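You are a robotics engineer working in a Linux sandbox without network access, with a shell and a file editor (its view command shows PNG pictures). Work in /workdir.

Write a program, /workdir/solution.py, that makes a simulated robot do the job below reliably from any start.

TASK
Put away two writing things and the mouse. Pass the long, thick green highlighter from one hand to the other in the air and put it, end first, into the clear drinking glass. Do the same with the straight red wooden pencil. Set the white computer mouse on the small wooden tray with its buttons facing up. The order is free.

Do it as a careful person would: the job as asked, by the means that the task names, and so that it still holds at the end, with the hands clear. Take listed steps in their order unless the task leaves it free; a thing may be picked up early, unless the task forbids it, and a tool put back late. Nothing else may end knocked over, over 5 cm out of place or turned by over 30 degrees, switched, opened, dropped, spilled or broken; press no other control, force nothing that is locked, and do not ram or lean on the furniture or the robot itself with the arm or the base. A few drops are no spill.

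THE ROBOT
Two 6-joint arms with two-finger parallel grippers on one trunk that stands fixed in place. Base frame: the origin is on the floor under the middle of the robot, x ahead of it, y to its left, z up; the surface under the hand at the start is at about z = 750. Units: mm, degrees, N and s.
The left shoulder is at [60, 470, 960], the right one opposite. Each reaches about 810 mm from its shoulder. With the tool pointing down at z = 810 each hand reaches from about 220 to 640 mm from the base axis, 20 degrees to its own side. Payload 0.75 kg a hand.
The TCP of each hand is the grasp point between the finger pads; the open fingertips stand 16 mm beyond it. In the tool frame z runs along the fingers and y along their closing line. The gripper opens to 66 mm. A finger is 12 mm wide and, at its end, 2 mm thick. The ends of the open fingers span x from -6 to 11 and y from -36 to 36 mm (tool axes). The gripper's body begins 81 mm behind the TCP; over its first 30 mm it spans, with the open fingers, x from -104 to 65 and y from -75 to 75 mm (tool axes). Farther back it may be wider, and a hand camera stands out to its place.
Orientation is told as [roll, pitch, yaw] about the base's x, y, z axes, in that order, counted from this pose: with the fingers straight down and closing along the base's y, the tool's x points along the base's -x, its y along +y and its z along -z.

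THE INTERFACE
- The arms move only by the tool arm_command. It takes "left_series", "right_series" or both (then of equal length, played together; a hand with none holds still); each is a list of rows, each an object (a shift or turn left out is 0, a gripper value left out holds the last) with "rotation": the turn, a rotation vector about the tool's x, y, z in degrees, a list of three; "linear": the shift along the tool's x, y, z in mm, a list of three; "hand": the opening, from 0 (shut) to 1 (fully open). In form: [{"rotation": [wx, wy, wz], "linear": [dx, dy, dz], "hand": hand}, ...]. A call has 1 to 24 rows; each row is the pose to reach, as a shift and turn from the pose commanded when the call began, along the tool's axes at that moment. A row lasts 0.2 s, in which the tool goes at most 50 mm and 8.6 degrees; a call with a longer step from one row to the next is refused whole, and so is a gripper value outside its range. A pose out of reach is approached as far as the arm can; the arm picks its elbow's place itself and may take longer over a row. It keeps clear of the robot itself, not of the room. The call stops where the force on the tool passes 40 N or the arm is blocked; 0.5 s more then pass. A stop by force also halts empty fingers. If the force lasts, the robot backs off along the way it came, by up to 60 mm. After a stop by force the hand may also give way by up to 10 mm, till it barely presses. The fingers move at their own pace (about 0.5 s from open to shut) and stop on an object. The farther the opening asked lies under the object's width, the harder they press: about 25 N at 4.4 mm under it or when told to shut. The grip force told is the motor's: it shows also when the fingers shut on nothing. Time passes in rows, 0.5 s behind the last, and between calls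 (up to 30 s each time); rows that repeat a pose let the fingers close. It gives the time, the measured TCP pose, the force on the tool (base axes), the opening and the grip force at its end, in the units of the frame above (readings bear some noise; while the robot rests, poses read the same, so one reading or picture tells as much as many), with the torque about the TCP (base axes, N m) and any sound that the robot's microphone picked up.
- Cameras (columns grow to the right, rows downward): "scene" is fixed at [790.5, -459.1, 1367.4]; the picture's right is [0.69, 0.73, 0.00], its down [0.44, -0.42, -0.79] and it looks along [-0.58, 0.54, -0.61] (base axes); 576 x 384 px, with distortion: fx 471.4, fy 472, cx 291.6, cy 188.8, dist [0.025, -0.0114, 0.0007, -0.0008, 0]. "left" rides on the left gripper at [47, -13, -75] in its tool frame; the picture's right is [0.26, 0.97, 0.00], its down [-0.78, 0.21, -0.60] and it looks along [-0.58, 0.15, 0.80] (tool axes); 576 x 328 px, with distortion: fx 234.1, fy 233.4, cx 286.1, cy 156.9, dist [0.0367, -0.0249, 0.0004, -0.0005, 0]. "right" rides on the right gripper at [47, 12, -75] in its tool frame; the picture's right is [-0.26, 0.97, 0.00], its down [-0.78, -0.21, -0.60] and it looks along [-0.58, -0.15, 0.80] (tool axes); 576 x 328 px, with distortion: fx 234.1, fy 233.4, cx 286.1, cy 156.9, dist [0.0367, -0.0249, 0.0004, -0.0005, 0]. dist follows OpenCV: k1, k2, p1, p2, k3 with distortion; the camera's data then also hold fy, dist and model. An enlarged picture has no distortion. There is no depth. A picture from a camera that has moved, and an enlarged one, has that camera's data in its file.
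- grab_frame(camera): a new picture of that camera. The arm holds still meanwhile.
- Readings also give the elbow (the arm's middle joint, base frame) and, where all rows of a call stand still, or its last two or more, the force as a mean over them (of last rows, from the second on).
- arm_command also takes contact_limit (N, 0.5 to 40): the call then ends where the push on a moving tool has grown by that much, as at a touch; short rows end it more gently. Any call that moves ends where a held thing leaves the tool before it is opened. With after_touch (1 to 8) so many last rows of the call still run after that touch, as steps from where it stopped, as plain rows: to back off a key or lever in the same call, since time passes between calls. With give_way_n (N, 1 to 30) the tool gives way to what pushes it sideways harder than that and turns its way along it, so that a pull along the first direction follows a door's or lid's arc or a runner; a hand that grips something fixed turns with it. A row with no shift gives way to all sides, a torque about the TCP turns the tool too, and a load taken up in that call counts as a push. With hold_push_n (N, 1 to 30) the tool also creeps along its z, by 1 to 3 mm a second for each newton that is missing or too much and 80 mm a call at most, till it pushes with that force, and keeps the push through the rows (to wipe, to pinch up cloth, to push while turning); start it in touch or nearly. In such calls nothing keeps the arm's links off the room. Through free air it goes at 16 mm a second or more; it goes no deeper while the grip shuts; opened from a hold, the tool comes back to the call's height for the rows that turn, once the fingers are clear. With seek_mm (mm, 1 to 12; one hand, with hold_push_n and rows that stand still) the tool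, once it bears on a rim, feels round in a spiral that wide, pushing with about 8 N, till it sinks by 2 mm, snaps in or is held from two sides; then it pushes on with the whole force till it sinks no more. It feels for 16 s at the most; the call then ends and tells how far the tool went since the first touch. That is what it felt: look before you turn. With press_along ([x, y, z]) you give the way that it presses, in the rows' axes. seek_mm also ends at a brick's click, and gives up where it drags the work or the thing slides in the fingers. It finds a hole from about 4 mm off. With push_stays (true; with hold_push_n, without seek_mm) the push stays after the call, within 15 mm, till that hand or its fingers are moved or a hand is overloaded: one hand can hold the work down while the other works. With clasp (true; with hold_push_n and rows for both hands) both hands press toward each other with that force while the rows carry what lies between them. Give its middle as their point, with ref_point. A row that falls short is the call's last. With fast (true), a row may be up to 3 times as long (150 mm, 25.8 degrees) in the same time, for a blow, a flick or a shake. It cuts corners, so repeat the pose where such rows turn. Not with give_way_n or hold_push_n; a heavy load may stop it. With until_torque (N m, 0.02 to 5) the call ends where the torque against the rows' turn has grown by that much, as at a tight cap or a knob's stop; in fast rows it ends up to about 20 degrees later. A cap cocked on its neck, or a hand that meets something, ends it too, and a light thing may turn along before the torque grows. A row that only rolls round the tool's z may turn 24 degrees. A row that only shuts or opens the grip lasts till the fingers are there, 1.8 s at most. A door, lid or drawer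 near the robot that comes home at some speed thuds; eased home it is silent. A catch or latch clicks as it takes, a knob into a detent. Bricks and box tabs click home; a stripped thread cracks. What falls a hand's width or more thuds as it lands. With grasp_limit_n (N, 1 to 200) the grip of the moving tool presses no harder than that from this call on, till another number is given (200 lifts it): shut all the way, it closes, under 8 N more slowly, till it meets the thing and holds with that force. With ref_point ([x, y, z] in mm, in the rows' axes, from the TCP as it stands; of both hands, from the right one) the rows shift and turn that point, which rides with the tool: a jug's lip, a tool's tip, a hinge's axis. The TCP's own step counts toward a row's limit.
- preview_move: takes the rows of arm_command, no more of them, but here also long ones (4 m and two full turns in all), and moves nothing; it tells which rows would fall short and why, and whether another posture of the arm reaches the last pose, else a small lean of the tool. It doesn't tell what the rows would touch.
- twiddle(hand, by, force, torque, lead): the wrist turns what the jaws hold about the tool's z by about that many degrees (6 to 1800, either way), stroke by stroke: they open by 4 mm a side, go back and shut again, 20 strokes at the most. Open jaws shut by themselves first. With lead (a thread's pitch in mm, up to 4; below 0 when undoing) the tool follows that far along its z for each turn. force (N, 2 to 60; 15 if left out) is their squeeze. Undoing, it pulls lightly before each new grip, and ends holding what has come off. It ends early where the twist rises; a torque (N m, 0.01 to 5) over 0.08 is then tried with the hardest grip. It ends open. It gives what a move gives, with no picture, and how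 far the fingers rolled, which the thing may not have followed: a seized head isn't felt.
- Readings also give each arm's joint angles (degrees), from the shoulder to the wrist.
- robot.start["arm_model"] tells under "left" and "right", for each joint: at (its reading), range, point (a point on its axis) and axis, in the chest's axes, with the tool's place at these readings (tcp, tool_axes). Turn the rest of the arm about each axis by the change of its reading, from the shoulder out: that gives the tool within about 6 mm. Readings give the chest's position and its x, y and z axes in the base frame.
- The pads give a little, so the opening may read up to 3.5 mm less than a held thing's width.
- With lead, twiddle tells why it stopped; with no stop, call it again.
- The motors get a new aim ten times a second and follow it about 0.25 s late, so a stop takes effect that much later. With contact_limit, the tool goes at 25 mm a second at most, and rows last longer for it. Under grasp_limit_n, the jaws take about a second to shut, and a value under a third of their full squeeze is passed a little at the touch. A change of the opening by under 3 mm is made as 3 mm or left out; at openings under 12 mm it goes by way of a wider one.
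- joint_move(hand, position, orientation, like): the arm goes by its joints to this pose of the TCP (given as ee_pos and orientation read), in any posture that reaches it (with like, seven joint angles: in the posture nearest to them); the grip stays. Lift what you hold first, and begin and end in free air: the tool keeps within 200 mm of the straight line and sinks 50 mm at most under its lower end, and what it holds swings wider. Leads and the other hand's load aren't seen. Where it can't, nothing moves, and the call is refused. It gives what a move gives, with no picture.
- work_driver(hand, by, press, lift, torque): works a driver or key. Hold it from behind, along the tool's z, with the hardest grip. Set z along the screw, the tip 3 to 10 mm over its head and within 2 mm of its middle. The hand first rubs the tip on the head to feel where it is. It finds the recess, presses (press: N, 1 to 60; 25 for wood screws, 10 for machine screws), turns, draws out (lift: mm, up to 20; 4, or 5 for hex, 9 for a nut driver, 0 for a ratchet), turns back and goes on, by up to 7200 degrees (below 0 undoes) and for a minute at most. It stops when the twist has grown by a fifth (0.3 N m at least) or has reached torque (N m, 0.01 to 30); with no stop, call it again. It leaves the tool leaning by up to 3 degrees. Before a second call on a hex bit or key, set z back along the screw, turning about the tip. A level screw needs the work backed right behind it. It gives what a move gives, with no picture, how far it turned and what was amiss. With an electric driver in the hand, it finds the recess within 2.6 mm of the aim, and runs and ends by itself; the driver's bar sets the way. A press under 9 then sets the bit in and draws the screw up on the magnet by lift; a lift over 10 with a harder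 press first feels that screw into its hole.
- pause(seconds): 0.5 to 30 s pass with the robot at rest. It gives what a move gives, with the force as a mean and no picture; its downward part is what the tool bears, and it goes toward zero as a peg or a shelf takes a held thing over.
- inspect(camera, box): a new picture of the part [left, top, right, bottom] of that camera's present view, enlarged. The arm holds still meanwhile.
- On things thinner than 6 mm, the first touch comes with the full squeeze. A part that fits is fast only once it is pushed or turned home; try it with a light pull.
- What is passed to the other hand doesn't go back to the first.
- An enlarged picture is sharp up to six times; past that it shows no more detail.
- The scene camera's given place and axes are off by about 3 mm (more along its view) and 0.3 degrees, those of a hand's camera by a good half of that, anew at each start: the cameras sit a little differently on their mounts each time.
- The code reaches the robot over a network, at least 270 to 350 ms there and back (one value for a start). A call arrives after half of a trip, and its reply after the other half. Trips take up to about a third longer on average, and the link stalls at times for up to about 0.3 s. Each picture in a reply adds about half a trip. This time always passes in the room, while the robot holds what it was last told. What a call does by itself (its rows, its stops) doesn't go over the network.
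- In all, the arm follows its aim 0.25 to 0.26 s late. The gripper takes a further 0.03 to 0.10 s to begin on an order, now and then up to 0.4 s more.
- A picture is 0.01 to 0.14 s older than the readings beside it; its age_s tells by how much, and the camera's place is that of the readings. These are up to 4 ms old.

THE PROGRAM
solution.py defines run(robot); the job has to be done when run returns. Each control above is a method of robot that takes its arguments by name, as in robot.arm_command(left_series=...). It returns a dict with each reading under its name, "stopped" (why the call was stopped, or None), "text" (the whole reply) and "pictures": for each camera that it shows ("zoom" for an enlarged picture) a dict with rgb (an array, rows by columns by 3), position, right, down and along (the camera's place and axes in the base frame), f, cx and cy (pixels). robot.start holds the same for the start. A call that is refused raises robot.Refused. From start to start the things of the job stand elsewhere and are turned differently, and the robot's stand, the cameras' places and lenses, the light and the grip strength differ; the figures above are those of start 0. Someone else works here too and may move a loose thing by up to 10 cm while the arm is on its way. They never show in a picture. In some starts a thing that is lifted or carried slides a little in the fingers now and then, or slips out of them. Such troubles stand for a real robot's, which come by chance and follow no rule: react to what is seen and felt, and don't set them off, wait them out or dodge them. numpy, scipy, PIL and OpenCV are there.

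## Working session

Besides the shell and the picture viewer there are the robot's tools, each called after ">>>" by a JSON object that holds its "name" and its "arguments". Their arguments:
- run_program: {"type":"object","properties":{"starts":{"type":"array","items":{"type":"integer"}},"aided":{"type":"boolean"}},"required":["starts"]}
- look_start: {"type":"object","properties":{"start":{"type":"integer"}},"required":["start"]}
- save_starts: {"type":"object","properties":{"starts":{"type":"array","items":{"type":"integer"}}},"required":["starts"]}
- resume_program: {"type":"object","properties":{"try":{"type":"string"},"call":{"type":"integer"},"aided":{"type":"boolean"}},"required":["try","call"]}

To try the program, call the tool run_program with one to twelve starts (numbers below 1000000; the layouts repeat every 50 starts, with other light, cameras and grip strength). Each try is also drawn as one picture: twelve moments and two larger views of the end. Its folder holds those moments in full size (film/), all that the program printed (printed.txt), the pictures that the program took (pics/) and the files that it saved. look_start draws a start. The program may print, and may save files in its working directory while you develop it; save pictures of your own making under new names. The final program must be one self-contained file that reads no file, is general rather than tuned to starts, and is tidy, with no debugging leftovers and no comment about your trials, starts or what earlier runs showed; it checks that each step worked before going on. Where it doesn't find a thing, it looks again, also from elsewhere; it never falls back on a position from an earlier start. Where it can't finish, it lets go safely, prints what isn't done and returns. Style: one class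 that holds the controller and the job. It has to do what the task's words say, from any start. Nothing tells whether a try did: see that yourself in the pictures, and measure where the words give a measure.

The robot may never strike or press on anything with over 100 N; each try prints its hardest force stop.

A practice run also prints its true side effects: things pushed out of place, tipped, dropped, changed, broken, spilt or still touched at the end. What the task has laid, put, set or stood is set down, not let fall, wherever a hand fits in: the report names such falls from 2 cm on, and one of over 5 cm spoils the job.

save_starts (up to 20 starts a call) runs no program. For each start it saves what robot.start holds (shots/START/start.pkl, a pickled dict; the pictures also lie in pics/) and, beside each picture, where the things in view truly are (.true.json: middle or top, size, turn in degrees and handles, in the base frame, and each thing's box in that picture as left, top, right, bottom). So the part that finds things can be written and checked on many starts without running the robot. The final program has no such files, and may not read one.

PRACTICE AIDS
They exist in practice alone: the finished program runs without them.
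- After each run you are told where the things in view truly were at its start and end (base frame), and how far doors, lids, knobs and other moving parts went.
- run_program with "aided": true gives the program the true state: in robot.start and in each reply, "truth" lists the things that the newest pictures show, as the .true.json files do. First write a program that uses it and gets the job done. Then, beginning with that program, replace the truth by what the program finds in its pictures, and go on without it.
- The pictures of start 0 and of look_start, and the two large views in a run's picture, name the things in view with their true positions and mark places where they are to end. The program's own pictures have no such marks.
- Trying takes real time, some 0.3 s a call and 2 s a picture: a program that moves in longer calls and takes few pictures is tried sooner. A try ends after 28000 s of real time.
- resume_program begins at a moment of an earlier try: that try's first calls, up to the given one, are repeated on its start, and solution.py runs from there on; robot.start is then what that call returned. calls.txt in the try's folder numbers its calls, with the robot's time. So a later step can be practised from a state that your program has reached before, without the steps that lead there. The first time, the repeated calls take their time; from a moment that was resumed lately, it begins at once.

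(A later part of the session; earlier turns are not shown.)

>>> {"name": "run_program", "arguments": {"starts": [574,533,536,551,552,513,527,516,520,521,531,538]}}

```text
start 574: the program ran to its end; ended at 467 s after 235 calls; force stops 0; side effects: none; picture: runs/044_start574/film.png
truly, at the start (base frame, mm): highlighter middle [378.0, 132.0, 758.0], turned -99.0 degrees; drinking glass middle [451.0, -45.0, 796.0], turned 93.0 degrees; pencil middle [249.0, 202.0, 754.0], turned -135.0 degrees; computer mouse middle [266.0, -76.0, 761.0], turned -171.0 degrees; wooden tray middle [263.0, -221.0, 756.0], turned -28.0 degrees; main mouse button middle [285.0, -106.0, 761.0], slid to -0.0 (shut 0.0, open 1.0); menu mouse button middle [258.0, -110.0, 761.0], slid to -0.0 (shut 0.0, open 1.0); patch lead plug middle [481.0, 207.0, 755.0], turned -11.0 degrees; sponge middle [540.0, -300.0, 766.0]; recorder stop key middle [555.0, 226.0, 806.0], slid to -0.0 (shut 0.0, open 3.0); cassette middle [515.0, 100.0, 756.0], turned -87.0 degrees; recorder forward key middle [555.0, 253.0, 806.0], slid to -0.0 (shut 0.0, open 3.0); recorder rewind key middle [555.0, 280.0, 806.0], slid to -0.0 (shut 0.0, open 3.0); recorder play key middle [555.0, 307.0, 806.0], slid to -0.0 (shut 0.0, open 3.0); recorder record key middle [555.0, 334.0, 806.0], slid to -0.0 (shut 0.0, open 3.0); patch lead middle [493.0, 329.0, 753.0]
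truly, at the end (base frame, mm): highlighter middle [458.0, -59.0, 819.0], turned -60.0 degrees; drinking glass middle [451.0, -45.0, 796.0], turned 93.0 degrees; pencil middle [432.0, -29.0, 832.0], turned 161.0 degrees; computer mouse middle [263.0, -220.0, 769.0], turned -118.0 degrees; wooden tray middle [263.0, -220.0, 756.0], turned -28.0 degrees; patch lead plug middle [497.0, 448.0, 755.0], turned -171.0 degrees; menu mouse button middle [287.0, -247.0, 770.0], slid to -0.0 (shut 0.0, open 1.0); usb stick middle [521.0, 533.0, 754.0], turned -70.0 degrees; recorder record key middle [555.0, 334.0, 806.0], slid to -0.0 (shut 0.0, open 3.0); main mouse button middle [299.0, -223.0, 769.0], slid to -0.0 (shut 0.0, open 1.0); patch lead middle [493.0, 329.0, 753.0]; recorder play key middle [555.0, 307.0, 806.0], slid to -0.0 (shut 0.0, open 3.0); recorder rewind key middle [555.0, 280.0, 806.0], slid to -0.0 (shut 0.0, open 3.0); sponge middle [540.0, -300.0, 766.0]; recorder forward key middle [555.0, 253.0, 806.0], slid to -0.0 (shut 0.0, open 3.0); recorder stop key middle [555.0, 226.0, 806.0], slid to -0.0 (shut 0.0, open 3.0)
truly, parts that move: main mouse button slides from 0 (shut) to 1 (open) mm: -0 at the start, -0 to -0 on the way, -0 at the end; menu mouse button slides from 0 (shut) to 1 (open) mm: -0 at the start, -0 to -0 on the way, -0 at the end; recorder stop key slides from 0 (shut) to 3 (open) mm: -0 at the start, -0 to -0 on the way, -0 at the end; recorder forward key slides from 0 (shut) to 3 (open) mm: -0 at the start, -0 to -0 on the way, -0 at the end; recorder rewind key slides from 0 (shut) to 3 (open) mm: -0 at the start, -0 to -0 on the way, -0 at the end; recorder play key slides from 0 (shut) to 3 (open) mm: -0 at the start, -0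 to -0 on the way, -0 at the end; recorder record key slides from 0 (shut) to 3 (open) mm: -0 at the start, -0 to -0 on the way, -0 at the end; recorder lid turns from 0 (shut) to 95 (open) degrees: -0 at the start, -0 to -0 on the way, -0 at the end
All three things are put away.

start 533: the program ran to its end; ended at 477 s after 234 calls; force stops 0; side effects: none; picture: runs/044_start533/film.png
truly, at the start (base frame, mm): highlighter middle [373.0, 260.0, 758.0], turned 64.0 degrees; drinking glass middle [463.0, -31.0, 796.0], turned -171.0 degrees; pencil middle [299.0, 260.0, 754.0], turned -80.0 degrees; computer mouse middle [280.0, -28.0, 761.0], turned 106.0 degrees; wooden tray middle [335.0, -150.0, 756.0], turned -2.0 degrees; main mouse button middle [252.0, -50.0, 761.0], slid to -0.0 (shut 0.0, open 1.0); menu mouse button middle [245.0, -24.0, 761.0], slid to -0.0 (shut 0.0, open 1.0); recorder stop key middle [555.0, 326.0, 806.0], slid to -0.0 (shut 0.0, open 3.0); cassette middle [515.0, 200.0, 756.0], turned -87.0 degrees; patch lead plug middle [481.0, 307.0, 755.0], turned -11.0 degrees; recorder forward key middle [555.0, 353.0, 806.0], slid to -0.0 (shut 0.0, open 3.0); recorder rewind key middle [555.0, 380.0, 806.0], slid to -0.0 (shut 0.0, open 3.0); recorder play key middle [555.0, 407.0, 806.0], slid to -0.0 (shut 0.0, open 3.0); sponge middle [540.0, -200.0, 766.0]; recorder record key middle [555.0, 434.0, 806.0], slid to -0.0 (shut 0.0, open 3.0); microphone plug middle [626.0, 225.0, 756.0], turned -90.0 degrees
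truly, at the end (base frame, mm): highlighter middle [472.0, -43.0, 819.0], turned -56.0 degrees; drinking glass middle [463.0, -31.0, 796.0], turned -171.0 degrees; pencil middle [446.0, -12.0, 832.0], turned 109.0 degrees; computer mouse middle [337.0, -144.0, 768.0], turned -91.0 degrees; wooden tray middle [337.0, -146.0, 756.0], turned -3.0 degrees; main mouse button middle [370.0, -132.0, 769.0], slid to -0.0 (shut 0.0, open 1.0); scroll wheel middle [365.0, -145.0, 772.0], turned to -0.0 degrees (shut 0.0, open 360.0); menu mouse button middle [370.0, -158.0, 770.0], slid to -0.0 (shut 0.0, open 1.0); sponge middle [540.0, -200.0, 766.0]; rechargeable battery middle [650.0, 10.0, 757.0], turned -90.0 degrees; rechargeable battery middle [650.0, 40.0, 757.0], turned -90.0 degrees; rechargeable battery middle [650.0, 70.0, 757.0], turned -90.0 degrees; recorder record key middle [555.0, 434.0, 806.0], slid to -0.0 (shut 0.0, open 3.0); recorder play key middle [555.0, 407.0, 806.0], slid to -0.0 (shut 0.0, open 3.0); patch lead middle [493.0, 429.0, 753.0]; right spring contact middle [735.0, -74.0, 776.0], slid to -0.0 (shut 0.0, open 3.0)
truly, parts that move: main mouse button slides from 0 (shut) to 1 (open) mm: -0 at the start, -0 to -0 on the way, -0 at the end; menu mouse button slides from 0 (shut) to 1 (open) mm: -0 at the start, -0 to -0 on the way, -0 at the end; recorder stop key slides from 0 (shut) to 3 (open) mm: -0 at the start, -0 to -0 on the way, -0 at the end; recorder forward key slides from 0 (shut) to 3 (open) mm: -0 at the start, -0 to -0 on the way, -0 at the end; recorder rewind key slides from 0 (shut) to 3 (open) mm: -0 at the start, -0 to -0 on the way, -0 at the end; recorder play key slides from 0 (shut) to 3 (open) mm: -0 at the start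, -0 to -0 on the way, -0 at the end; recorder record key slides from 0 (shut) to 3 (open) mm: -0 at the start, -0 to -0 on the way, -0 at the end; recorder lid turns from 0 (shut) to 95 (open) degrees: -0 at the start, -0 to -0 on the way, -0 at the end
All three things are put away.

start 536: the program ran to its end; ended at 457 s after 229 calls; force stops 0; side effects: none; picture: runs/044_start536/film.png
truly, at the start (base frame, mm): highlighter middle [403.0, 191.0, 758.0], turned -14.0 degrees; drinking glass middle [458.0, -85.0, 796.0], turned 0.0 degrees; pencil middle [297.0, 288.0, 754.0], turned 6.0 degrees; computer mouse middle [262.0, 5.0, 761.0], turned -86.0 degrees; wooden tray middle [330.0, -215.0, 756.0], turned 103.0 degrees; scroll wheel middle [290.0, 7.0, 763.0], turned to -0.0 degrees (shut 0.0, open 360.0); menu mouse button middle [296.0, -6.0, 761.0], slid to -0.0 (shut 0.0, open 1.0); main mouse button middle [294.0, 21.0, 761.0], slid to -0.0 (shut 0.0, open 1.0); recorder stop key middle [555.0, 276.0, 806.0], slid to -0.0 (shut 0.0, open 3.0); patch lead plug middle [481.0, 257.0, 755.0], turned -11.0 degrees; recorder forward key middle [555.0, 303.0, 806.0], slid to -0.0 (shut 0.0, open 3.0); cassette middle [515.0, 150.0, 756.0], turned -87.0 degrees; recorder rewind key middle [555.0, 330.0, 806.0], slid to -0.0 (shut 0.0, open 3.0); recorder play key middle [555.0, 357.0, 806.0], slid to -0.0 (shut 0.0, open 3.0); recorder record key middle [555.0, 384.0, 806.0], slid to -0.0 (shut 0.0, open 3.0)
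truly, at the end (base frame, mm): highlighter middle [472.0, -79.0, 819.0], turned 26.0 degrees; drinking glass middle [458.0, -85.0, 796.0], turned 0.0 degrees; pencil middle [434.0, -95.0, 833.0], turned -134.0 degrees; computer mouse middle [334.0, -213.0, 768.0], turned 11.0 degrees; wooden tray middle [333.0, -214.0, 756.0], turned 103.0 degrees; patch lead plug middle [497.0, 498.0, 755.0], turned -171.0 degrees; recorder record key middle [555.0, 384.0, 806.0], slid to -0.0 (shut 0.0, open 3.0); recorder play key middle [555.0, 357.0, 806.0], slid to -0.0 (shut 0.0, open 3.0); patch lead middle [493.0, 379.0, 753.0]; recorder rewind key middle [555.0, 330.0, 806.0], slid to -0.0 (shut 0.0, open 3.0); recorder forward key middle [555.0, 303.0, 806.0], slid to -0.0 (shut 0.0, open 3.0); usb stick middle [521.0, 583.0, 754.0], turned -70.0 degrees; recorder stop key middle [555.0, 276.0, 806.0], slid to -0.0 (shut 0.0, open 3.0); patch lead plug middle [481.0, 257.0, 755.0], turned -11.0 degrees; scroll wheel middle [329.0, -186.0, 772.0], turned to -0.0 degrees (shut 0.0, open 360.0); main mouse button middle [315.0, -184.0, 769.0], slid to -0.0 (shut 0.0, open 1.0)
truly, parts that move: scroll wheel turns from 0 (shut) to 360 (open) degrees: -0 at the start, -0 to -0 on the way, -0 at the end; menu mouse button slides from 0 (shut) to 1 (open) mm: -0 at the start, -0 to -0 on the way, -0 at the end; main mouse button slides from 0 (shut) to 1 (open) mm: -0 at the start, -0 to -0 on the way, -0 at the end; recorder stop key slides from 0 (shut) to 3 (open) mm: -0 at the start, -0 to -0 on the way, -0 at the end; recorder forward key slides from 0 (shut) to 3 (open) mm: -0 at the start, -0 to -0 on the way, -0 at the end; recorder rewind key slides from 0 (shut)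 to 3 (open) mm: -0 at the start, -0 to -0 on the way, -0 at the end; recorder play key slides from 0 (shut) to 3 (open) mm: -0 at the start, -0 to -0 on the way, -0 at the end; recorder record key slides from 0 (shut) to 3 (open) mm: -0 at the start, -0 to -0 on the way, -0 at the end
All three things are put away.

start 551: the program ran to its end; ended at 655 s after 310 calls; force stops 0; side effects: none; picture: runs/044_start551/film.png
truly, at the start (base frame, mm): highlighter middle [346.0, 266.0, 758.0], turned 4.0 degrees; drinking glass middle [393.0, -76.0, 796.0], turned 66.0 degrees; pencil middle [377.0, 142.0, 754.0], turned -174.0 degrees; computer mouse middle [386.0, 39.0, 761.0], turned -112.0 degrees; wooden tray middle [368.0, -214.0, 756.0], turned 155.0 degrees; menu mouse button middle [411.0, 14.0, 761.0], slid to -0.0 (shut 0.0, open 1.0); main mouse button middle [421.0, 39.0, 761.0], slid to -0.0 (shut 0.0, open 1.0)
truly, at the end (base frame, mm): highlighter middle [407.0, -74.0, 819.0], turned 2.0 degrees; drinking glass middle [393.0, -76.0, 796.0], turned 66.0 degrees; pencil middle [411.0, -93.0, 831.0], turned 158.0 degrees; computer mouse middle [367.0, -215.0, 768.0], turned 64.0 degrees; wooden tray middle [367.0, -215.0, 756.0], turned 155.0 degrees; main mouse button middle [331.0, -213.0, 769.0], slid to -0.0 (shut 0.0, open 1.0); scroll wheel middle [341.0, -203.0, 771.0], turned to -0.0 degrees (shut 0.0, open 360.0); patch lead middle [543.0, 429.0, 753.0]; recorder record key middle [605.0, 434.0, 806.0], slid to -0.0 (shut 0.0, open 3.0); recorder play key middle [605.0, 407.0, 806.0], slid to -0.0 (shut 0.0, open 3.0); patch lead plug middle [547.0, 548.0, 755.0], turned -171.0 degrees; menu mouse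 button middle [343.0, -189.0, 769.0], slid to -0.0 (shut 0.0, open 1.0); recorder rewind key middle [605.0, 380.0, 806.0], slid to -0.0 (shut 0.0, open 3.0); recorder forward key middle [605.0, 353.0, 806.0], slid to -0.0 (shut 0.0, open 3.0); patch lead plug middle [531.0, 307.0, 755.0], turned -11.0 degrees; recorder stop key middle [605.0, 326.0, 806.0], slid to -0.0 (shut 0.0, open 3.0)
truly, parts that move: menu mouse button slides from 0 (shut) to 1 (open) mm: -0 at the start, -0 to -0 on the way, -0 at the end; main mouse button slides from 0 (shut) to 1 (open) mm: -0 at the start, -0 to -0 on the way, -0 at the end; recorder record key slides from 0 (shut) to 3 (open) mm: -0 at the start, -0 to -0 on the way, -0 at the end; recorder play key slides from 0 (shut) to 3 (open) mm: -0 at the start, -0 to -0 on the way, -0 at the end; recorder rewind key slides from 0 (shut) to 3 (open) mm: -0 at the start, -0 to -0 on the way, -0 at the end; recorder forward key slides from 0 (shut) to 3 (open) mm: -0 at the start, -0 to -0 on the way, -0 at the end; recorder stop key slides from 0 (shut) to 3 (open) mm: -0 at the start, -0 to -0 on the way, -0 at the end; scroll wheel turns from 0 (shut) to 360 (open) degrees: -0 at the start, -0 to -0 on the way, -0 at the end
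the mouse has left the right hand
the mouse is not seen at the tray
All three things are put away.

start 552: the program ran to its end; ended at 506 s after 252 calls; force stops 0; side effects: none; picture: runs/044_start552/film.png
truly, at the start (base frame, mm): highlighter middle [402.0, 285.0, 758.0], turned 62.0 degrees; drinking glass middle [498.0, -43.0, 796.0], turned 159.0 degrees; pencil middle [331.0, 182.0, 754.0], turned -4.0 degrees; computer mouse middle [455.0, 87.0, 761.0], turned 85.0 degrees; wooden tray middle [341.0, -195.0, 756.0], turned -131.0 degrees; main mouse button middle [421.0, 77.0, 761.0], slid to -0.0 (shut 0.0, open 1.0); scroll wheel middle [427.0, 90.0, 763.0], turned to -0.0 degrees (shut 0.0, open 360.0); menu mouse button middle [424.0, 103.0, 761.0], slid to -0.0 (shut 0.0, open 1.0); sponge middle [590.0, -200.0, 766.0]; cassette middle [565.0, 200.0, 756.0], turned -87.0 degrees; patch lead plug middle [531.0, 307.0, 755.0], turned -11.0 degrees; recorder stop key middle [605.0, 326.0, 806.0], slid to -0.0 (shut 0.0, open 3.0)
truly, at the end (base frame, mm): highlighter middle [511.0, -51.0, 819.0], turned -29.0 degrees; drinking glass middle [498.0, -43.0, 796.0], turned 159.0 degrees; pencil middle [475.0, -32.0, 833.0], turned 177.0 degrees; computer mouse middle [342.0, -197.0, 769.0], turned 140.0 degrees; wooden tray middle [342.0, -196.0, 756.0], turned -131.0 degrees; main mouse button middle [331.0, -231.0, 770.0], slid to -0.0 (shut 0.0, open 1.0); scroll wheel middle [324.0, -219.0, 772.0], turned to -0.0 degrees (shut 0.0, open 360.0); menu mouse button middle [311.0, -214.0, 769.0], slid to -0.0 (shut 0.0, open 1.0); patch lead middle [543.0, 429.0, 753.0]; recorder record key middle [605.0, 434.0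, 806.0], slid to -0.0 (shut 0.0, open 3.0); recorder play key middle [605.0, 407.0, 806.0], slid to -0.0 (shut 0.0, open 3.0); recorder rewind key middle [605.0, 380.0, 806.0], slid to -0.0 (shut 0.0, open 3.0); recorder forward key middle [605.0, 353.0, 806.0], slid to -0.0 (shut 0.0, open 3.0); patch lead plug middle [531.0, 307.0, 755.0], turned -11.0 degrees; recorder stop key middle [605.0, 326.0, 806.0], slid to -0.0 (shut 0.0, open 3.0)
truly, parts that move: main mouse button slides from 0 (shut) to 1 (open) mm: -0 at the start, -0 to -0 on the way, -0 at the end; scroll wheel turns from 0 (shut) to 360 (open) degrees: -0 at the start, -0 to -0 on the way, -0 at the end; menu mouse button slides from 0 (shut) to 1 (open) mm: -0 at the start, -0 to -0 on the way, -0 at the end; recorder stop key slides from 0 (shut) to 3 (open) mm: -0 at the start, -0 to -0 on the way, -0 at the end; recorder record key slides from 0 (shut) to 3 (open) mm: -0 at the start, -0 to -0 on the way, -0 at the end; recorder play key slides from 0 (shut) to 3 (open) mm: -0 at the start, -0 to -0 on the way, -0 at the end; recorder rewind key slides from 0 (shut) to 3 (open) mm: -0 at the start, -0 to -0 on the way, -0 at the end; recorder forward key slides from 0 (shut) to 3 (open) mm: -0 at the start, -0 to -0 on the way, -0 at the end
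All three things are put away.

start 513: the program ran to its end; ended at 577 s after 292 calls; force stops 0; side effects: none; picture: runs/044_start513/film.png
truly, at the start (base frame, mm): highlighter middle [472.0, 371.0, 758.0], turned 120.0 degrees; drinking glass middle [483.0, -3.0, 796.0], turned 147.0 degrees; pencil middle [340.0, 243.0, 754.0], turned 170.0 degrees; computer mouse middle [343.0, 113.0, 761.0], turned -127.0 degrees; wooden tray middle [339.0, -128.0, 756.0], turned 43.0 degrees; menu mouse button middle [361.0, 83.0, 761.0], slid to -0.0 (shut 0.0, open 1.0); scroll wheel middle [365.0, 96.0, 763.0], turned to -0.0 degrees (shut 0.0, open 360.0); main mouse button middle [377.0, 104.0, 761.0], slid to -0.0 (shut 0.0, open 1.0); sponge middle [590.0, -200.0, 766.0]; patch lead plug middle [531.0, 307.0, 755.0], turned -11.0 degrees; recorder stop key middle [605.0, 326.0, 806.0], slid to -0.0 (shut 0.0, open 3.0); recorder forward key middle [605.0, 353.0, 806.0], slid to -0.0 (shut 0.0, open 3.0); cassette middle [565.0, 200.0, 756.0], turned -87.0 degrees; recorder rewind key middle [605.0, 380.0, 806.0], slid to -0.0 (shut 0.0, open 3.0); recorder play key middle [605.0, 407.0, 806.0], slid to -0.0 (shut 0.0, open 3.0); recorder record key middle [605.0, 434.0, 806.0], slid to -0.0 (shut 0.0, open 3.0)
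truly, at the end (base frame, mm): highlighter middle [468.0, 0.0, 819.0], turned -5.0 degrees; drinking glass middle [483.0, -3.0, 796.0], turned 147.0 degrees; pencil middle [460.0, -13.0, 832.0], turned -4.0 degrees; computer mouse middle [342.0, -124.0, 769.0], turned -47.0 degrees; wooden tray middle [339.0, -128.0, 756.0], turned 42.0 degrees; patch lead middle [543.0, 429.0, 753.0]; recorder record key middle [605.0, 434.0, 806.0], slid to -0.0 (shut 0.0, open 3.0); recorder play key middle [605.0, 407.0, 806.0], slid to -0.0 (shut 0.0, open 3.0); patch lead plug middle [547.0, 548.0, 755.0], turned -171.0 degrees; recorder rewind key middle [605.0, 380.0, 806.0], slid to -0.0 (shut 0.0, open 3.0); recorder forward key middle [605.0, 353.0, 806.0], slid to -0.0 (shut 0.0, open 3.0); patch lead plug middle [531.0, 307.0, 755.0], turned -11.0 degrees; recorder stop key middle [605.0, 326.0, 806.0], slid to -0.0 (shut 0.0, open 3.0)
truly, parts that move: menu mouse button slides from 0 (shut) to 1 (open) mm: -0 at the start, -0 to -0 on the way, -0 at the end; scroll wheel turns from 0 (shut) to 360 (open) degrees: -0 at the start, -0 to -0 on the way, -0 at the end; main mouse button slides from 0 (shut) to 1 (open) mm: -0 at the start, -0 to -0 on the way, -0 at the end; recorder stop key slides from 0 (shut) to 3 (open) mm: -0 at the start, -0 to -0 on the way, -0 at the end; recorder forward key slides from 0 (shut) to 3 (open) mm: -0 at the start, -0 to -0 on the way, -0 at the end; recorder rewind key slides from 0 (shut) to 3 (open) mm: -0 at the start, -0 to -0 on the way, -0 at the end; recorder play key slides from 0 (shut) to 3 (open) mm: -0 at the start, -0 to -0 on the way, -0 at the end; recorder record key slides from 0 (shut) to 3 (open) mm: -0 at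 the start, -0 to -0 on the way, -0 at the end
the pencil is not where it was expected
All three things are put away.

start 527: the program ran to its end; ended at 509 s after 257 calls; force stops 0; side effects: none; picture: runs/044_start527/film.png
truly, at the start (base frame, mm): highlighter middle [487.0, 197.0, 758.0], turned -87.0 degrees; drinking glass middle [526.0, -110.0, 796.0], turned -1.0 degrees; pencil middle [377.0, 292.0, 754.0], turned 40.0 degrees; computer mouse middle [377.0, 78.0, 761.0], turned -107.0 degrees; wooden tray middle [373.0, -119.0, 756.0], turned -131.0 degrees; main mouse button middle [412.0, 81.0, 761.0], slid to -0.0 (shut 0.0, open 1.0); scroll wheel middle [404.0, 70.0, 763.0], turned to -0.0 degrees (shut 0.0, open 360.0); menu mouse button middle [404.0, 55.0, 761.0], slid to -0.0 (shut 0.0, open 1.0); patch lead plug middle [581.0, 307.0, 755.0], turned -11.0 degrees; cassette middle [615.0, 200.0, 756.0], turned -87.0 degrees; recorder stop key middle [655.0, 326.0, 806.0], slid to -0.0 (shut 0.0, open 3.0); recorder forward key middle [655.0, 353.0, 806.0], slid to -0.0 (shut 0.0, open 3.0); recorder rewind key middle [655.0, 380.0, 806.0], slid to -0.0 (shut 0.0, open 3.0); recorder play key middle [655.0, 407.0, 806.0], slid to -0.0 (shut 0.0, open 3.0); patch lead middle [593.0, 429.0, 753.0]; recorder record key middle [655.0, 434.0, 806.0], slid to -0.0 (shut 0.0, open 3.0)
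truly, at the end (base frame, mm): highlighter middle [512.0, -103.0, 819.0], turned 155.0 degrees; drinking glass middle [526.0, -110.0, 796.0], turned -1.0 degrees; pencil middle [543.0, -128.0, 832.0], turned 157.0 degrees; computer mouse middle [372.0, -119.0, 768.0], turned -41.0 degrees; wooden tray middle [373.0, -119.0, 756.0], turned -131.0 degrees; patch lead middle [593.0, 429.0, 753.0]
truly, parts that move: main mouse button slides from 0 (shut) to 1 (open) mm: -0 at the start, -0 to -0 on the way, -0 at the end; scroll wheel turns from 0 (shut) to 360 (open) degrees: -0 at the start, -0 to -0 on the way, -0 at the end; menu mouse button slides from 0 (shut) to 1 (open) mm: -0 at the start, -0 to -0 on the way, -0 at the end; recorder stop key slides from 0 (shut) to 3 (open) mm: -0 at the start, -0 to -0 on the way, -0 at the end; recorder forward key slides from 0 (shut) to 3 (open) mm: -0 at the start, -0 to -0 on the way, -0 at the end; recorder rewind key slides from 0 (shut) to 3 (open) mm: -0 at the start, -0 to -0 on the way, -0 at the end; recorder play key slides from 0 (shut) to 3 (open) mm: -0 at the start, -0 to -0 on the way, -0 at the end; recorder record key slides from 0 (shut) to 3 (open) mm: -0 at the start, -0 to -0 on the way, -0 at the end
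the highlighter is not where it was expected
All three things are put away.

start 516: the program ran to its end; ended at 446 s after 223 calls; force stops 0; side effects: none; picture: runs/044_start516/film.png
truly, at the start (base frame, mm): highlighter middle [457.0, 36.0, 758.0], turned -149.0 degrees; drinking glass middle [460.0, -91.0, 796.0], turned 88.0 degrees; pencil middle [295.0, 133.0, 754.0], turned 91.0 degrees; computer mouse middle [282.0, -77.0, 761.0], turned -162.0 degrees; wooden tray middle [390.0, -228.0, 756.0], turned 80.0 degrees; scroll wheel middle [290.0, -104.0, 763.0], turned to -0.0 degrees (shut 0.0, open 360.0); menu mouse button middle [279.0, -112.0, 761.0], slid to -0.0 (shut 0.0, open 1.0); main mouse button middle [305.0, -104.0, 761.0], slid to -0.0 (shut 0.0, open 1.0); patch lead plug middle [531.0, 207.0, 755.0], turned -11.0 degrees; cassette middle [565.0, 100.0, 756.0], turned -87.0 degrees; sponge middle [590.0, -300.0, 766.0]; recorder stop key middle [605.0, 226.0, 806.0], slid to -0.0 (shut 0.0, open 3.0)
truly, at the end (base frame, mm): highlighter middle [475.0, -88.0, 819.0], turned 8.0 degrees; drinking glass middle [460.0, -91.0, 796.0], turned 88.0 degrees; pencil middle [436.0, -90.0, 831.0], turned -23.0 degrees; computer mouse middle [390.0, -227.0, 769.0], turned 170.0 degrees; wooden tray middle [390.0, -228.0, 756.0], turned 80.0 degrees; menu mouse button middle [371.0, -258.0, 769.0], slid to -0.0 (shut 0.0, open 1.0); scroll wheel middle [385.0, -255.0, 771.0], turned to -0.0 degrees (shut 0.0, open 360.0); main mouse button middle [397.0, -262.0, 769.0], slid to -0.0 (shut 0.0, open 1.0); patch lead middle [543.0, 329.0, 753.0]
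truly, parts that move: scroll wheel turns from 0 (shut) to 360 (open) degrees: -0 at the start, -0 to -0 on the way, -0 at the end; menu mouse button slides from 0 (shut) to 1 (open) mm: -0 at the start, -0 to -0 on the way, -0 at the end; main mouse button slides from 0 (shut) to 1 (open) mm: -0 at the start, -0 to -0 on the way, -0 at the end; recorder stop key slides from 0 (shut) to 3 (open) mm: -0 at the start, -0 to -0 on the way, -0 at the end; recorder record key slides from 0 (shut) to 3 (open) mm: -0 at the start, -0 to -0 on the way, -0 at the end; recorder play key slides from 0 (shut) to 3 (open) mm: -0 at the start, -0 to -0 on the way, -0 at the end; recorder rewind key slides from 0 (shut) to 3 (open) mm: -0 at the start, -0 to -0 on the way, -0 at the end; recorder forward key slides from 0 (shut) to 3 (open) mm: -0 at the start, -0 to -0 on the way, -0 at the end
All three things are put away.

start 520: the program ran to its end; ended at 2038 s after 1035 calls; force stops 0; side effects: none; picture: runs/044_start520/film.png
truly, at the start (base frame, mm): highlighter middle [447.0, 237.0, 758.0], turned -27.0 degrees; drinking glass middle [471.0, -56.0, 796.0], turned 110.0 degrees; pencil middle [277.0, 283.0, 754.0], turned 104.0 degrees; computer mouse middle [361.0, -5.0, 761.0], turned 0.0 degrees; wooden tray middle [394.0, -281.0, 756.0], turned -160.0 degrees; scroll wheel middle [361.0, 23.0, 763.0], turned to -0.0 degrees (shut 0.0, open 360.0); main mouse button middle [347.0, 28.0, 761.0], slid to -0.0 (shut 0.0, open 1.0); menu mouse button middle [374.0, 28.0, 761.0], slid to -0.0 (shut 0.0, open 1.0); patch lead plug middle [531.0, 257.0, 755.0], turned -11.0 degrees; recorder stop key middle [605.0, 276.0, 806.0], slid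 to -0.0 (shut 0.0, open 3.0); recorder forward key middle [605.0, 303.0, 806.0], slid to -0.0 (shut 0.0, open 3.0); recorder rewind key middle [605.0, 330.0, 806.0], slid to -0.0 (shut 0.0, open 3.0); cassette middle [565.0, 150.0, 756.0], turned -87.0 degrees; recorder play key middle [605.0, 357.0, 806.0], slid to -0.0 (shut 0.0, open 3.0); recorder record key middle [605.0, 384.0, 806.0], slid to -0.0 (shut 0.0, open 3.0); patch lead middle [543.0, 379.0, 753.0]
truly, at the end (base frame, mm): highlighter middle [480.0, -70.0, 820.0], turned -57.0 degrees; drinking glass middle [471.0, -56.0, 796.0], turned 110.0 degrees; pencil middle [669.0, -304.0, 754.0], turned 11.0 degrees; computer mouse middle [394.0, -282.0, 768.0], turned -70.0 degrees; wooden tray middle [394.0, -281.0, 756.0], turned -160.0 degrees; menu mouse button middle [429.0, -283.0, 769.0], slid to -0.0 (shut 0.0, open 1.0); scroll wheel middle [420.0, -272.0, 771.0], turned to -0.0 degrees (shut 0.0, open 360.0); main mouse button middle [420.0, -258.0, 769.0], slid to -0.0 (shut 0.0, open 1.0)
truly, parts that move: scroll wheel turns from 0 (shut) to 360 (open) degrees: -0 at the start, -0 to -0 on the way, -0 at the end; main mouse button slides from 0 (shut) to 1 (open) mm: -0 at the start, -0 to -0 on the way, -0 at the end; menu mouse button slides from 0 (shut) to 1 (open) mm: -0 at the start, -0 to -0 on the way, -0 at the end; recorder stop key slides from 0 (shut) to 3 (open) mm: -0 at the start, -0 to -0 on the way, -0 at the end; recorder forward key slides from 0 (shut) to 3 (open) mm: -0 at the start, -0 to -0 on the way, -0 at the end; recorder rewind key slides from 0 (shut) to 3 (open) mm: -0 at the start, -0 to -0 on the way, -0 at the end; recorder play key slides from 0 (shut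) to 3 (open) mm: -0 at the start, -0 to -0 on the way, -0 at the end; recorder record key slides from 0 (shut) to 3 (open) mm: -0 at the start, -0 to -0 on the way, -0 at the end
the pencil lies otherwise in the fingers than was thought
the glass is not where it was expected
the glass is not where it was expected
the pencil is not seen at the glass
the pencil is not where it was expected
the pencil is not seen at the glass
the pencil is not where it was expected
the pencil is not seen at the glass
the pencil is not where it was expected
the pencil is not seen at the glass
the highlighter is not seen at the glass
the highlighter is nowhere to be seen
the highlighter is nowhere to be seen
the highlighter is nowhere to be seen
the highlighter is nowhere to be seen
the highlighter is nowhere to be seen
the highlighter is nowhere to be seen
the highlighter is nowhere to be seen
the right hand missed the pencil
the pencil can't be grasped where it lies
the pencil can't be grasped where it lies
the pencil can't be grasped where it lies
the pencil can't be grasped where it lies
the pencil can't be grasped where it lies
the pencil can't be grasped where it lies
Not done: highlighter, pencil

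start 521: the program ran to its end; ended at 485 s after 239 calls; force stops 0; side effects: none; picture: runs/044_start521/film.png
truly, at the start (base frame, mm): highlighter middle [375.0, 181.0, 758.0], turned 96.0 degrees; drinking glass middle [486.0, 5.0, 796.0], turned -12.0 degrees; pencil middle [316.0, 203.0, 754.0], turned -101.0 degrees; computer mouse middle [291.0, -14.0, 761.0], turned 13.0 degrees; wooden tray middle [460.0, -198.0, 756.0], turned -42.0 degrees; menu mouse button middle [297.0, 21.0, 761.0], slid to -0.0 (shut 0.0, open 1.0); main mouse button middle [271.0, 15.0, 761.0], slid to -0.0 (shut 0.0, open 1.0); sponge middle [590.0, -250.0, 766.0]; patch lead plug middle [531.0, 257.0, 755.0], turned -11.0 degrees; cassette middle [565.0, 150.0, 756.0], turned -87.0 degrees; recorder stop key middle [605.0, 276.0, 806.0], slid to -0.0 (shut 0.0, open 3.0); recorder forward key middle [605.0, 303.0, 806.0], slid to -0.0 (shut 0.0, open 3.0); recorder rewind key middle [605.0, 330.0, 806.0], slid to -0.0 (shut 0.0, open 3.0); rechargeable battery middle [700.0, -40.0, 757.0], turned -90.0 degrees
truly, at the end (base frame, mm): highlighter middle [471.0, 7.0, 819.0], turned 1.0 degrees; drinking glass middle [486.0, 5.0, 796.0], turned -12.0 degrees; pencil middle [464.0, -5.0, 831.0], turned 4.0 degrees; computer mouse middle [461.0, -198.0, 768.0], turned 48.0 degrees; wooden tray middle [460.0, -198.0, 756.0], turned -42.0 degrees; main mouse button middle [427.0, -186.0, 769.0], slid to -0.0 (shut 0.0, open 1.0)
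truly, parts that move: menu mouse button slides from 0 (shut) to 1 (open) mm: -0 at the start, -0 to -0 on the way, -0 at the end; main mouse button slides from 0 (shut) to 1 (open) mm: -0 at the start, -0 to -0 on the way, -0 at the end; recorder stop key slides from 0 (shut) to 3 (open) mm: -0 at the start, -0 to -0 on the way, -0 at the end; recorder forward key slides from 0 (shut) to 3 (open) mm: -0 at the start, -0 to -0 on the way, -0 at the end; recorder rewind key slides from 0 (shut) to 3 (open) mm: -0 at the start, -0 to -0 on the way, -0 at the end; recorder record key slides from 0 (shut) to 3 (open) mm: -0 at the start, -0 to -0 on the way, -0 at the end; recorder play key slides from 0 (shut) to 3 (open) mm: -0 at the start, -0 to -0 on the way, -0 at the end; scroll wheel turns from 0 (shut) to 360 (open) degrees: -0 at the start, -0 to -0 on the way, -0 at the end
All three things are put away.

start 531: the program ran to its end; ended at 440 s after 221 calls; force stops 0; side effects: none; picture: runs/044_start531/film.png
truly, at the start (base frame, mm): highlighter middle [492.0, 99.0, 758.0], turned 42.0 degrees; drinking glass middle [526.0, -39.0, 796.0], turned -97.0 degrees; pencil middle [353.0, 233.0, 754.0], turned -117.0 degrees; computer mouse middle [425.0, -114.0, 761.0], turned -172.0 degrees; wooden tray middle [380.0, -246.0, 756.0], turned 23.0 degrees; menu mouse button middle [416.0, -148.0, 761.0], slid to -0.0 (shut 0.0, open 1.0); main mouse button middle [443.0, -145.0, 761.0], slid to -0.0 (shut 0.0, open 1.0); sponge middle [640.0, -250.0, 766.0]
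truly, at the end (base frame, mm): highlighter middle [525.0, -55.0, 819.0], turned 87.0 degrees; drinking glass middle [526.0, -39.0, 796.0], turned -97.0 degrees; pencil middle [511.0, -19.0, 831.0], turned -30.0 degrees; computer mouse middle [380.0, -245.0, 768.0], turned -67.0 degrees; wooden tray middle [380.0, -246.0, 756.0], turned 23.0 degrees; menu mouse button middle [415.0, -245.0, 770.0], slid to -0.0 (shut 0.0, open 1.0); main mouse button middle [405.0, -220.0, 768.0], slid to -0.0 (shut 0.0, open 1.0)
truly, parts that move: menu mouse button slides from 0 (shut) to 1 (open) mm: -0 at the start, -0 to -0 on the way, -0 at the end; main mouse button slides from 0 (shut) to 1 (open) mm: -0 at the start, -0 to -0 on the way, -0 at the end; scroll wheel turns from 0 (shut) to 360 (open) degrees: -0 at the start, -0 to -0 on the way, -0 at the end; recorder stop key slides from 0 (shut) to 3 (open) mm: -0 at the start, -0 to -0 on the way, -0 at the end; recorder forward key slides from 0 (shut) to 3 (open) mm: -0 at the start, -0 to -0 on the way, -0 at the end; recorder rewind key slides from 0 (shut) to 3 (open) mm: -0 at the start, -0 to -0 on the way, -0 at the end; recorder play key slides from 0 (shut) to 3 (open) mm: -0 at the start, -0 to -0 on the way, -0 at the end; recorder record key slides from 0 (shut) to 3 (open) mm: -0 at the start, -0 to -0 on the way, -0 at the end
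All three things are put away.

start 538: the program ran to its end; ended at 489 s after 246 calls; force stops 0; side effects: none; picture: runs/044_start538/film.png
truly, at the start (base frame, mm): highlighter middle [362.0, 293.0, 758.0], turned 96.0 degrees; drinking glass middle [412.0, -175.0, 796.0], turned 17.0 degrees; pencil middle [309.0, 106.0, 754.0], turned 106.0 degrees; computer mouse middle [226.0, 31.0, 761.0], turned -7.0 degrees; wooden tray middle [287.0, -134.0, 756.0], turned 2.0 degrees; recorder stop key middle [555.0, 276.0, 806.0], slid to -0.0 (shut 0.0, open 3.0); patch lead plug middle [481.0, 257.0, 755.0], turned -11.0 degrees; recorder forward key middle [555.0, 303.0, 806.0], slid to -0.0 (shut 0.0, open 3.0); recorder rewind key middle [555.0, 330.0, 806.0], slid to -0.0 (shut 0.0, open 3.0); cassette middle [515.0, 150.0, 756.0], turned -87.0 degrees; recorder play key middle [555.0, 357.0, 806.0], slid to -0.0 (shut 0.0, open 3.0); menu mouse button middle [243.0, 62.0, 761.0], slid to -0.0 (shut 0.0, open 1.0); recorder record key middle [555.0, 384.0, 806.0], slid to -0.0 (shut 0.0, open 3.0); main mouse button middle [217.0, 65.0, 761.0], slid to -0.0 (shut 0.0, open 1.0); patch lead middle [493.0, 379.0, 753.0]; sponge middle [540.0, -250.0, 766.0]
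truly, at the end (base frame, mm): highlighter middle [414.0, -167.0, 816.0], turned 93.0 degrees; drinking glass middle [412.0, -175.0, 796.0], turned 17.0 degrees; pencil middle [415.0, -200.0, 832.0], turned 123.0 degrees; computer mouse middle [288.0, -135.0, 768.0], turned -87.0 degrees; wooden tray middle [288.0, -134.0, 756.0], turned 2.0 degrees; patch lead middle [493.0, 379.0, 753.0]; recorder stop key middle [555.0, 276.0, 806.0], slid to -0.0 (shut 0.0, open 3.0); patch lead plug middle [481.0, 257.0, 755.0], turned -11.0 degrees; menu mouse button middle [321.0, -147.0, 769.0], slid to -0.0 (shut 0.0, open 1.0)
truly, parts that move: recorder stop key slides from 0 (shut) to 3 (open) mm: -0 at the start, -0 to -0 on the way, -0 at the end; recorder forward key slides from 0 (shut) to 3 (open) mm: -0 at the start, -0 to -0 on the way, -0 at the end; recorder rewind key slides from 0 (shut) to 3 (open) mm: -0 at the start, -0 to -0 on the way, -0 at the end; recorder play key slides from 0 (shut) to 3 (open) mm: -0 at the start, -0 to -0 on the way, -0 at the end; menu mouse button slides from 0 (shut) to 1 (open) mm: -0 at the start, -0 to -0 on the way, -0 at the end; recorder record key slides from 0 (shut) to 3 (open) mm: -0 at the start, -0 to -0 on the way, -0 at the end; main mouse button slides from 0 (shut) to 1 (open) mm: -0 at the start, -0 to -0 on the way, -0 at the end; recorder lid turns from 0 (shut) to 95 (open) degrees: -0 at the start, -0 to -0 on the way, -0 at the end
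All three things are put away.
```

```bash
cd /workdir && grep -n "DONE\|!!\|STOP" runs/044_start520/dbg.txt | cut -c1-150 | sed -n 1,75p
```

```text
51:[59 121s] DONE find ['highlighter'] cpu 4
59:[67 130s] DONE find ['pencil'] cpu 1
61:[68 130s] DONE find ['mouse'] cpu 0
63:[69 130s] DONE find ['tray'] cpu 0
65:[70 130s] DONE find ['glass'] cpu 0
68:[71 130s] DONE find ['tray'] cpu 0
70:[72 130s] DONE find ['mouse'] cpu 0
71:[72 130s] DONE plan_grasp ['mouse'] cpu 0
90:[100 174s] DONE pick ['mouse'] cpu 2
105:[111 196s] DONE check_home ['mouse', 'right'] cpu 0
106:[111 196s] DONE put_mouse [] cpu 4
108:[112 196s] DONE find ['glass'] cpu 0
122:[128 214s] DONE find ['highlighter'] cpu 3
123:[128 214s] DONE plan_grasp ['highlighter'] cpu 0
137:[145 241s] DONE pick ['highlighter'] cpu 4
138:[145 241s] DONE plan_meeting ['highlighter'] cpu 1
170:[173 292s] DONE hand_over ['highlighter'] cpu 4
197:[196 336s] DONE check_home ['highlighter', 'left'] cpu 1
198:[196 336s] DONE insert ['highlighter'] cpu 5
200:[197 336s] DONE find ['glass'] cpu 0
209:[208 359s] DONE find ['pencil'] cpu 1
210:[208 359s] DONE plan_grasp ['pencil'] cpu 0
224:[221 380s] DONE pick ['pencil'] cpu 2
225:[221 380s] DONE plan_meeting ['pencil'] cpu 1
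256:[248 434s] DONE hand_over ['pencil'] cpu 3
274:[266 467s]   !! verify [] the pencil lies otherwise in the fingers than was thought
275:[266 467s]   !! insert ['pencil'] the pencil lies otherwise in the fingers than was thought
278:[269 481s] DONE recover ['pencil'] cpu 0
288:[280 492s] DONE find ['glass'] cpu 2
300:[291 513s]   !! verify [] the glass is not where it was expected
301:[291 513s]   !! insert ['pencil'] the glass is not where it was expected
302:[291 513s] DONE recover ['pencil'] cpu 0
305:[292 513s] DONE find ['glass'] cpu 0
317:[301 522s]   !! verify [] the glass is not where it was expected
318:[301 522s]   !! insert ['pencil'] the glass is not where it was expected
319:[301 522s] DONE recover ['pencil'] cpu 0
322:[302 522s] DONE find ['glass'] cpu 0
378:[349 614s]   !! check_home ['pencil', 'left'] the pencil is not seen at the glass
379:[349 614s]   !! insert ['pencil'] the pencil is not seen at the glass
380:[349 614s] DONE recover ['pencil'] cpu 0
382:[350 614s] DONE find ['glass'] cpu 0
399:[368 644s] DONE find ['pencil'] cpu 5
400:[368 644s] DONE plan_grasp ['pencil'] cpu 1
405:[375 657s]   !! verify [] the pencil is not where it was expected
406:[375 657s]   !! pick ['pencil'] the pencil is not where it was expected
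432:[396 716s]   !! check_home ['pencil', 'scene'] the pencil is not seen at the glass
433:[396 716s] DONE recover ['pencil'] cpu 13
435:[397 716s] DONE find ['glass'] cpu 0
452:[415 744s] DONE find ['pencil'] cpu 4
453:[415 744s] DONE plan_grasp ['pencil'] cpu 1
461:[426 764s]   !! verify [] the pencil is not where it was expected
462:[426 764s]   !! pick ['pencil'] the pencil is not where it was expected
488:[448 825s]   !! check_home ['pencil', 'scene'] the pencil is not seen at the glass
489:[448 825s] DONE recover ['pencil'] cpu 13
491:[449 825s] DONE find ['glass'] cpu 0
508:[467 855s] DONE find ['pencil'] cpu 5
509:[467 855s] DONE plan_grasp ['pencil'] cpu 1
517:[479 878s]   !! verify [] the pencil is not where it was expected
518:[479 878s]   !! pick ['pencil'] the pencil is not where it was expected
544:[501 938s]   !! check_home ['pencil', 'scene'] the pencil is not seen at the glass
545:[501 938s] DONE recover ['pencil'] cpu 13
568:[518 986s]   !! check_home ['highlighter', 'scene'] the highlighter is not seen at the glass
571:[519 986s] DONE check_home ['mouse', 'scene'] cpu 0
573:[520 986s] DONE find ['glass'] cpu 0
695:[617 1237s]   !! find ['highlighter'] the highlighter is nowhere to be seen
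696:[617 1237s]   !! pick ['highlighter'] the highlighter is nowhere to be seen
699:[619 1244s] DONE recover ['highlighter'] cpu 0
701:[620 1244s] DONE find ['glass'] cpu 0
824:[717 1492s]   !! find ['highlighter'] the highlighter is nowhere to be seen
825:[717 1492s]   !! pick ['highlighter'] the highlighter is nowhere to be seen
828:[719 1499s] DONE recover ['highlighter'] cpu 0
830:[720 1499s] DONE find ['glass'] cpu 0
953:[830 1772s]   !! find ['highlighter'] the highlighter is nowhere to be seen
954:[830 1772s]   !! pick ['highlighter'] the highlighter is nowhere to be seen
957:[832 1778s] DONE recover ['highlighter'] cpu 0
```

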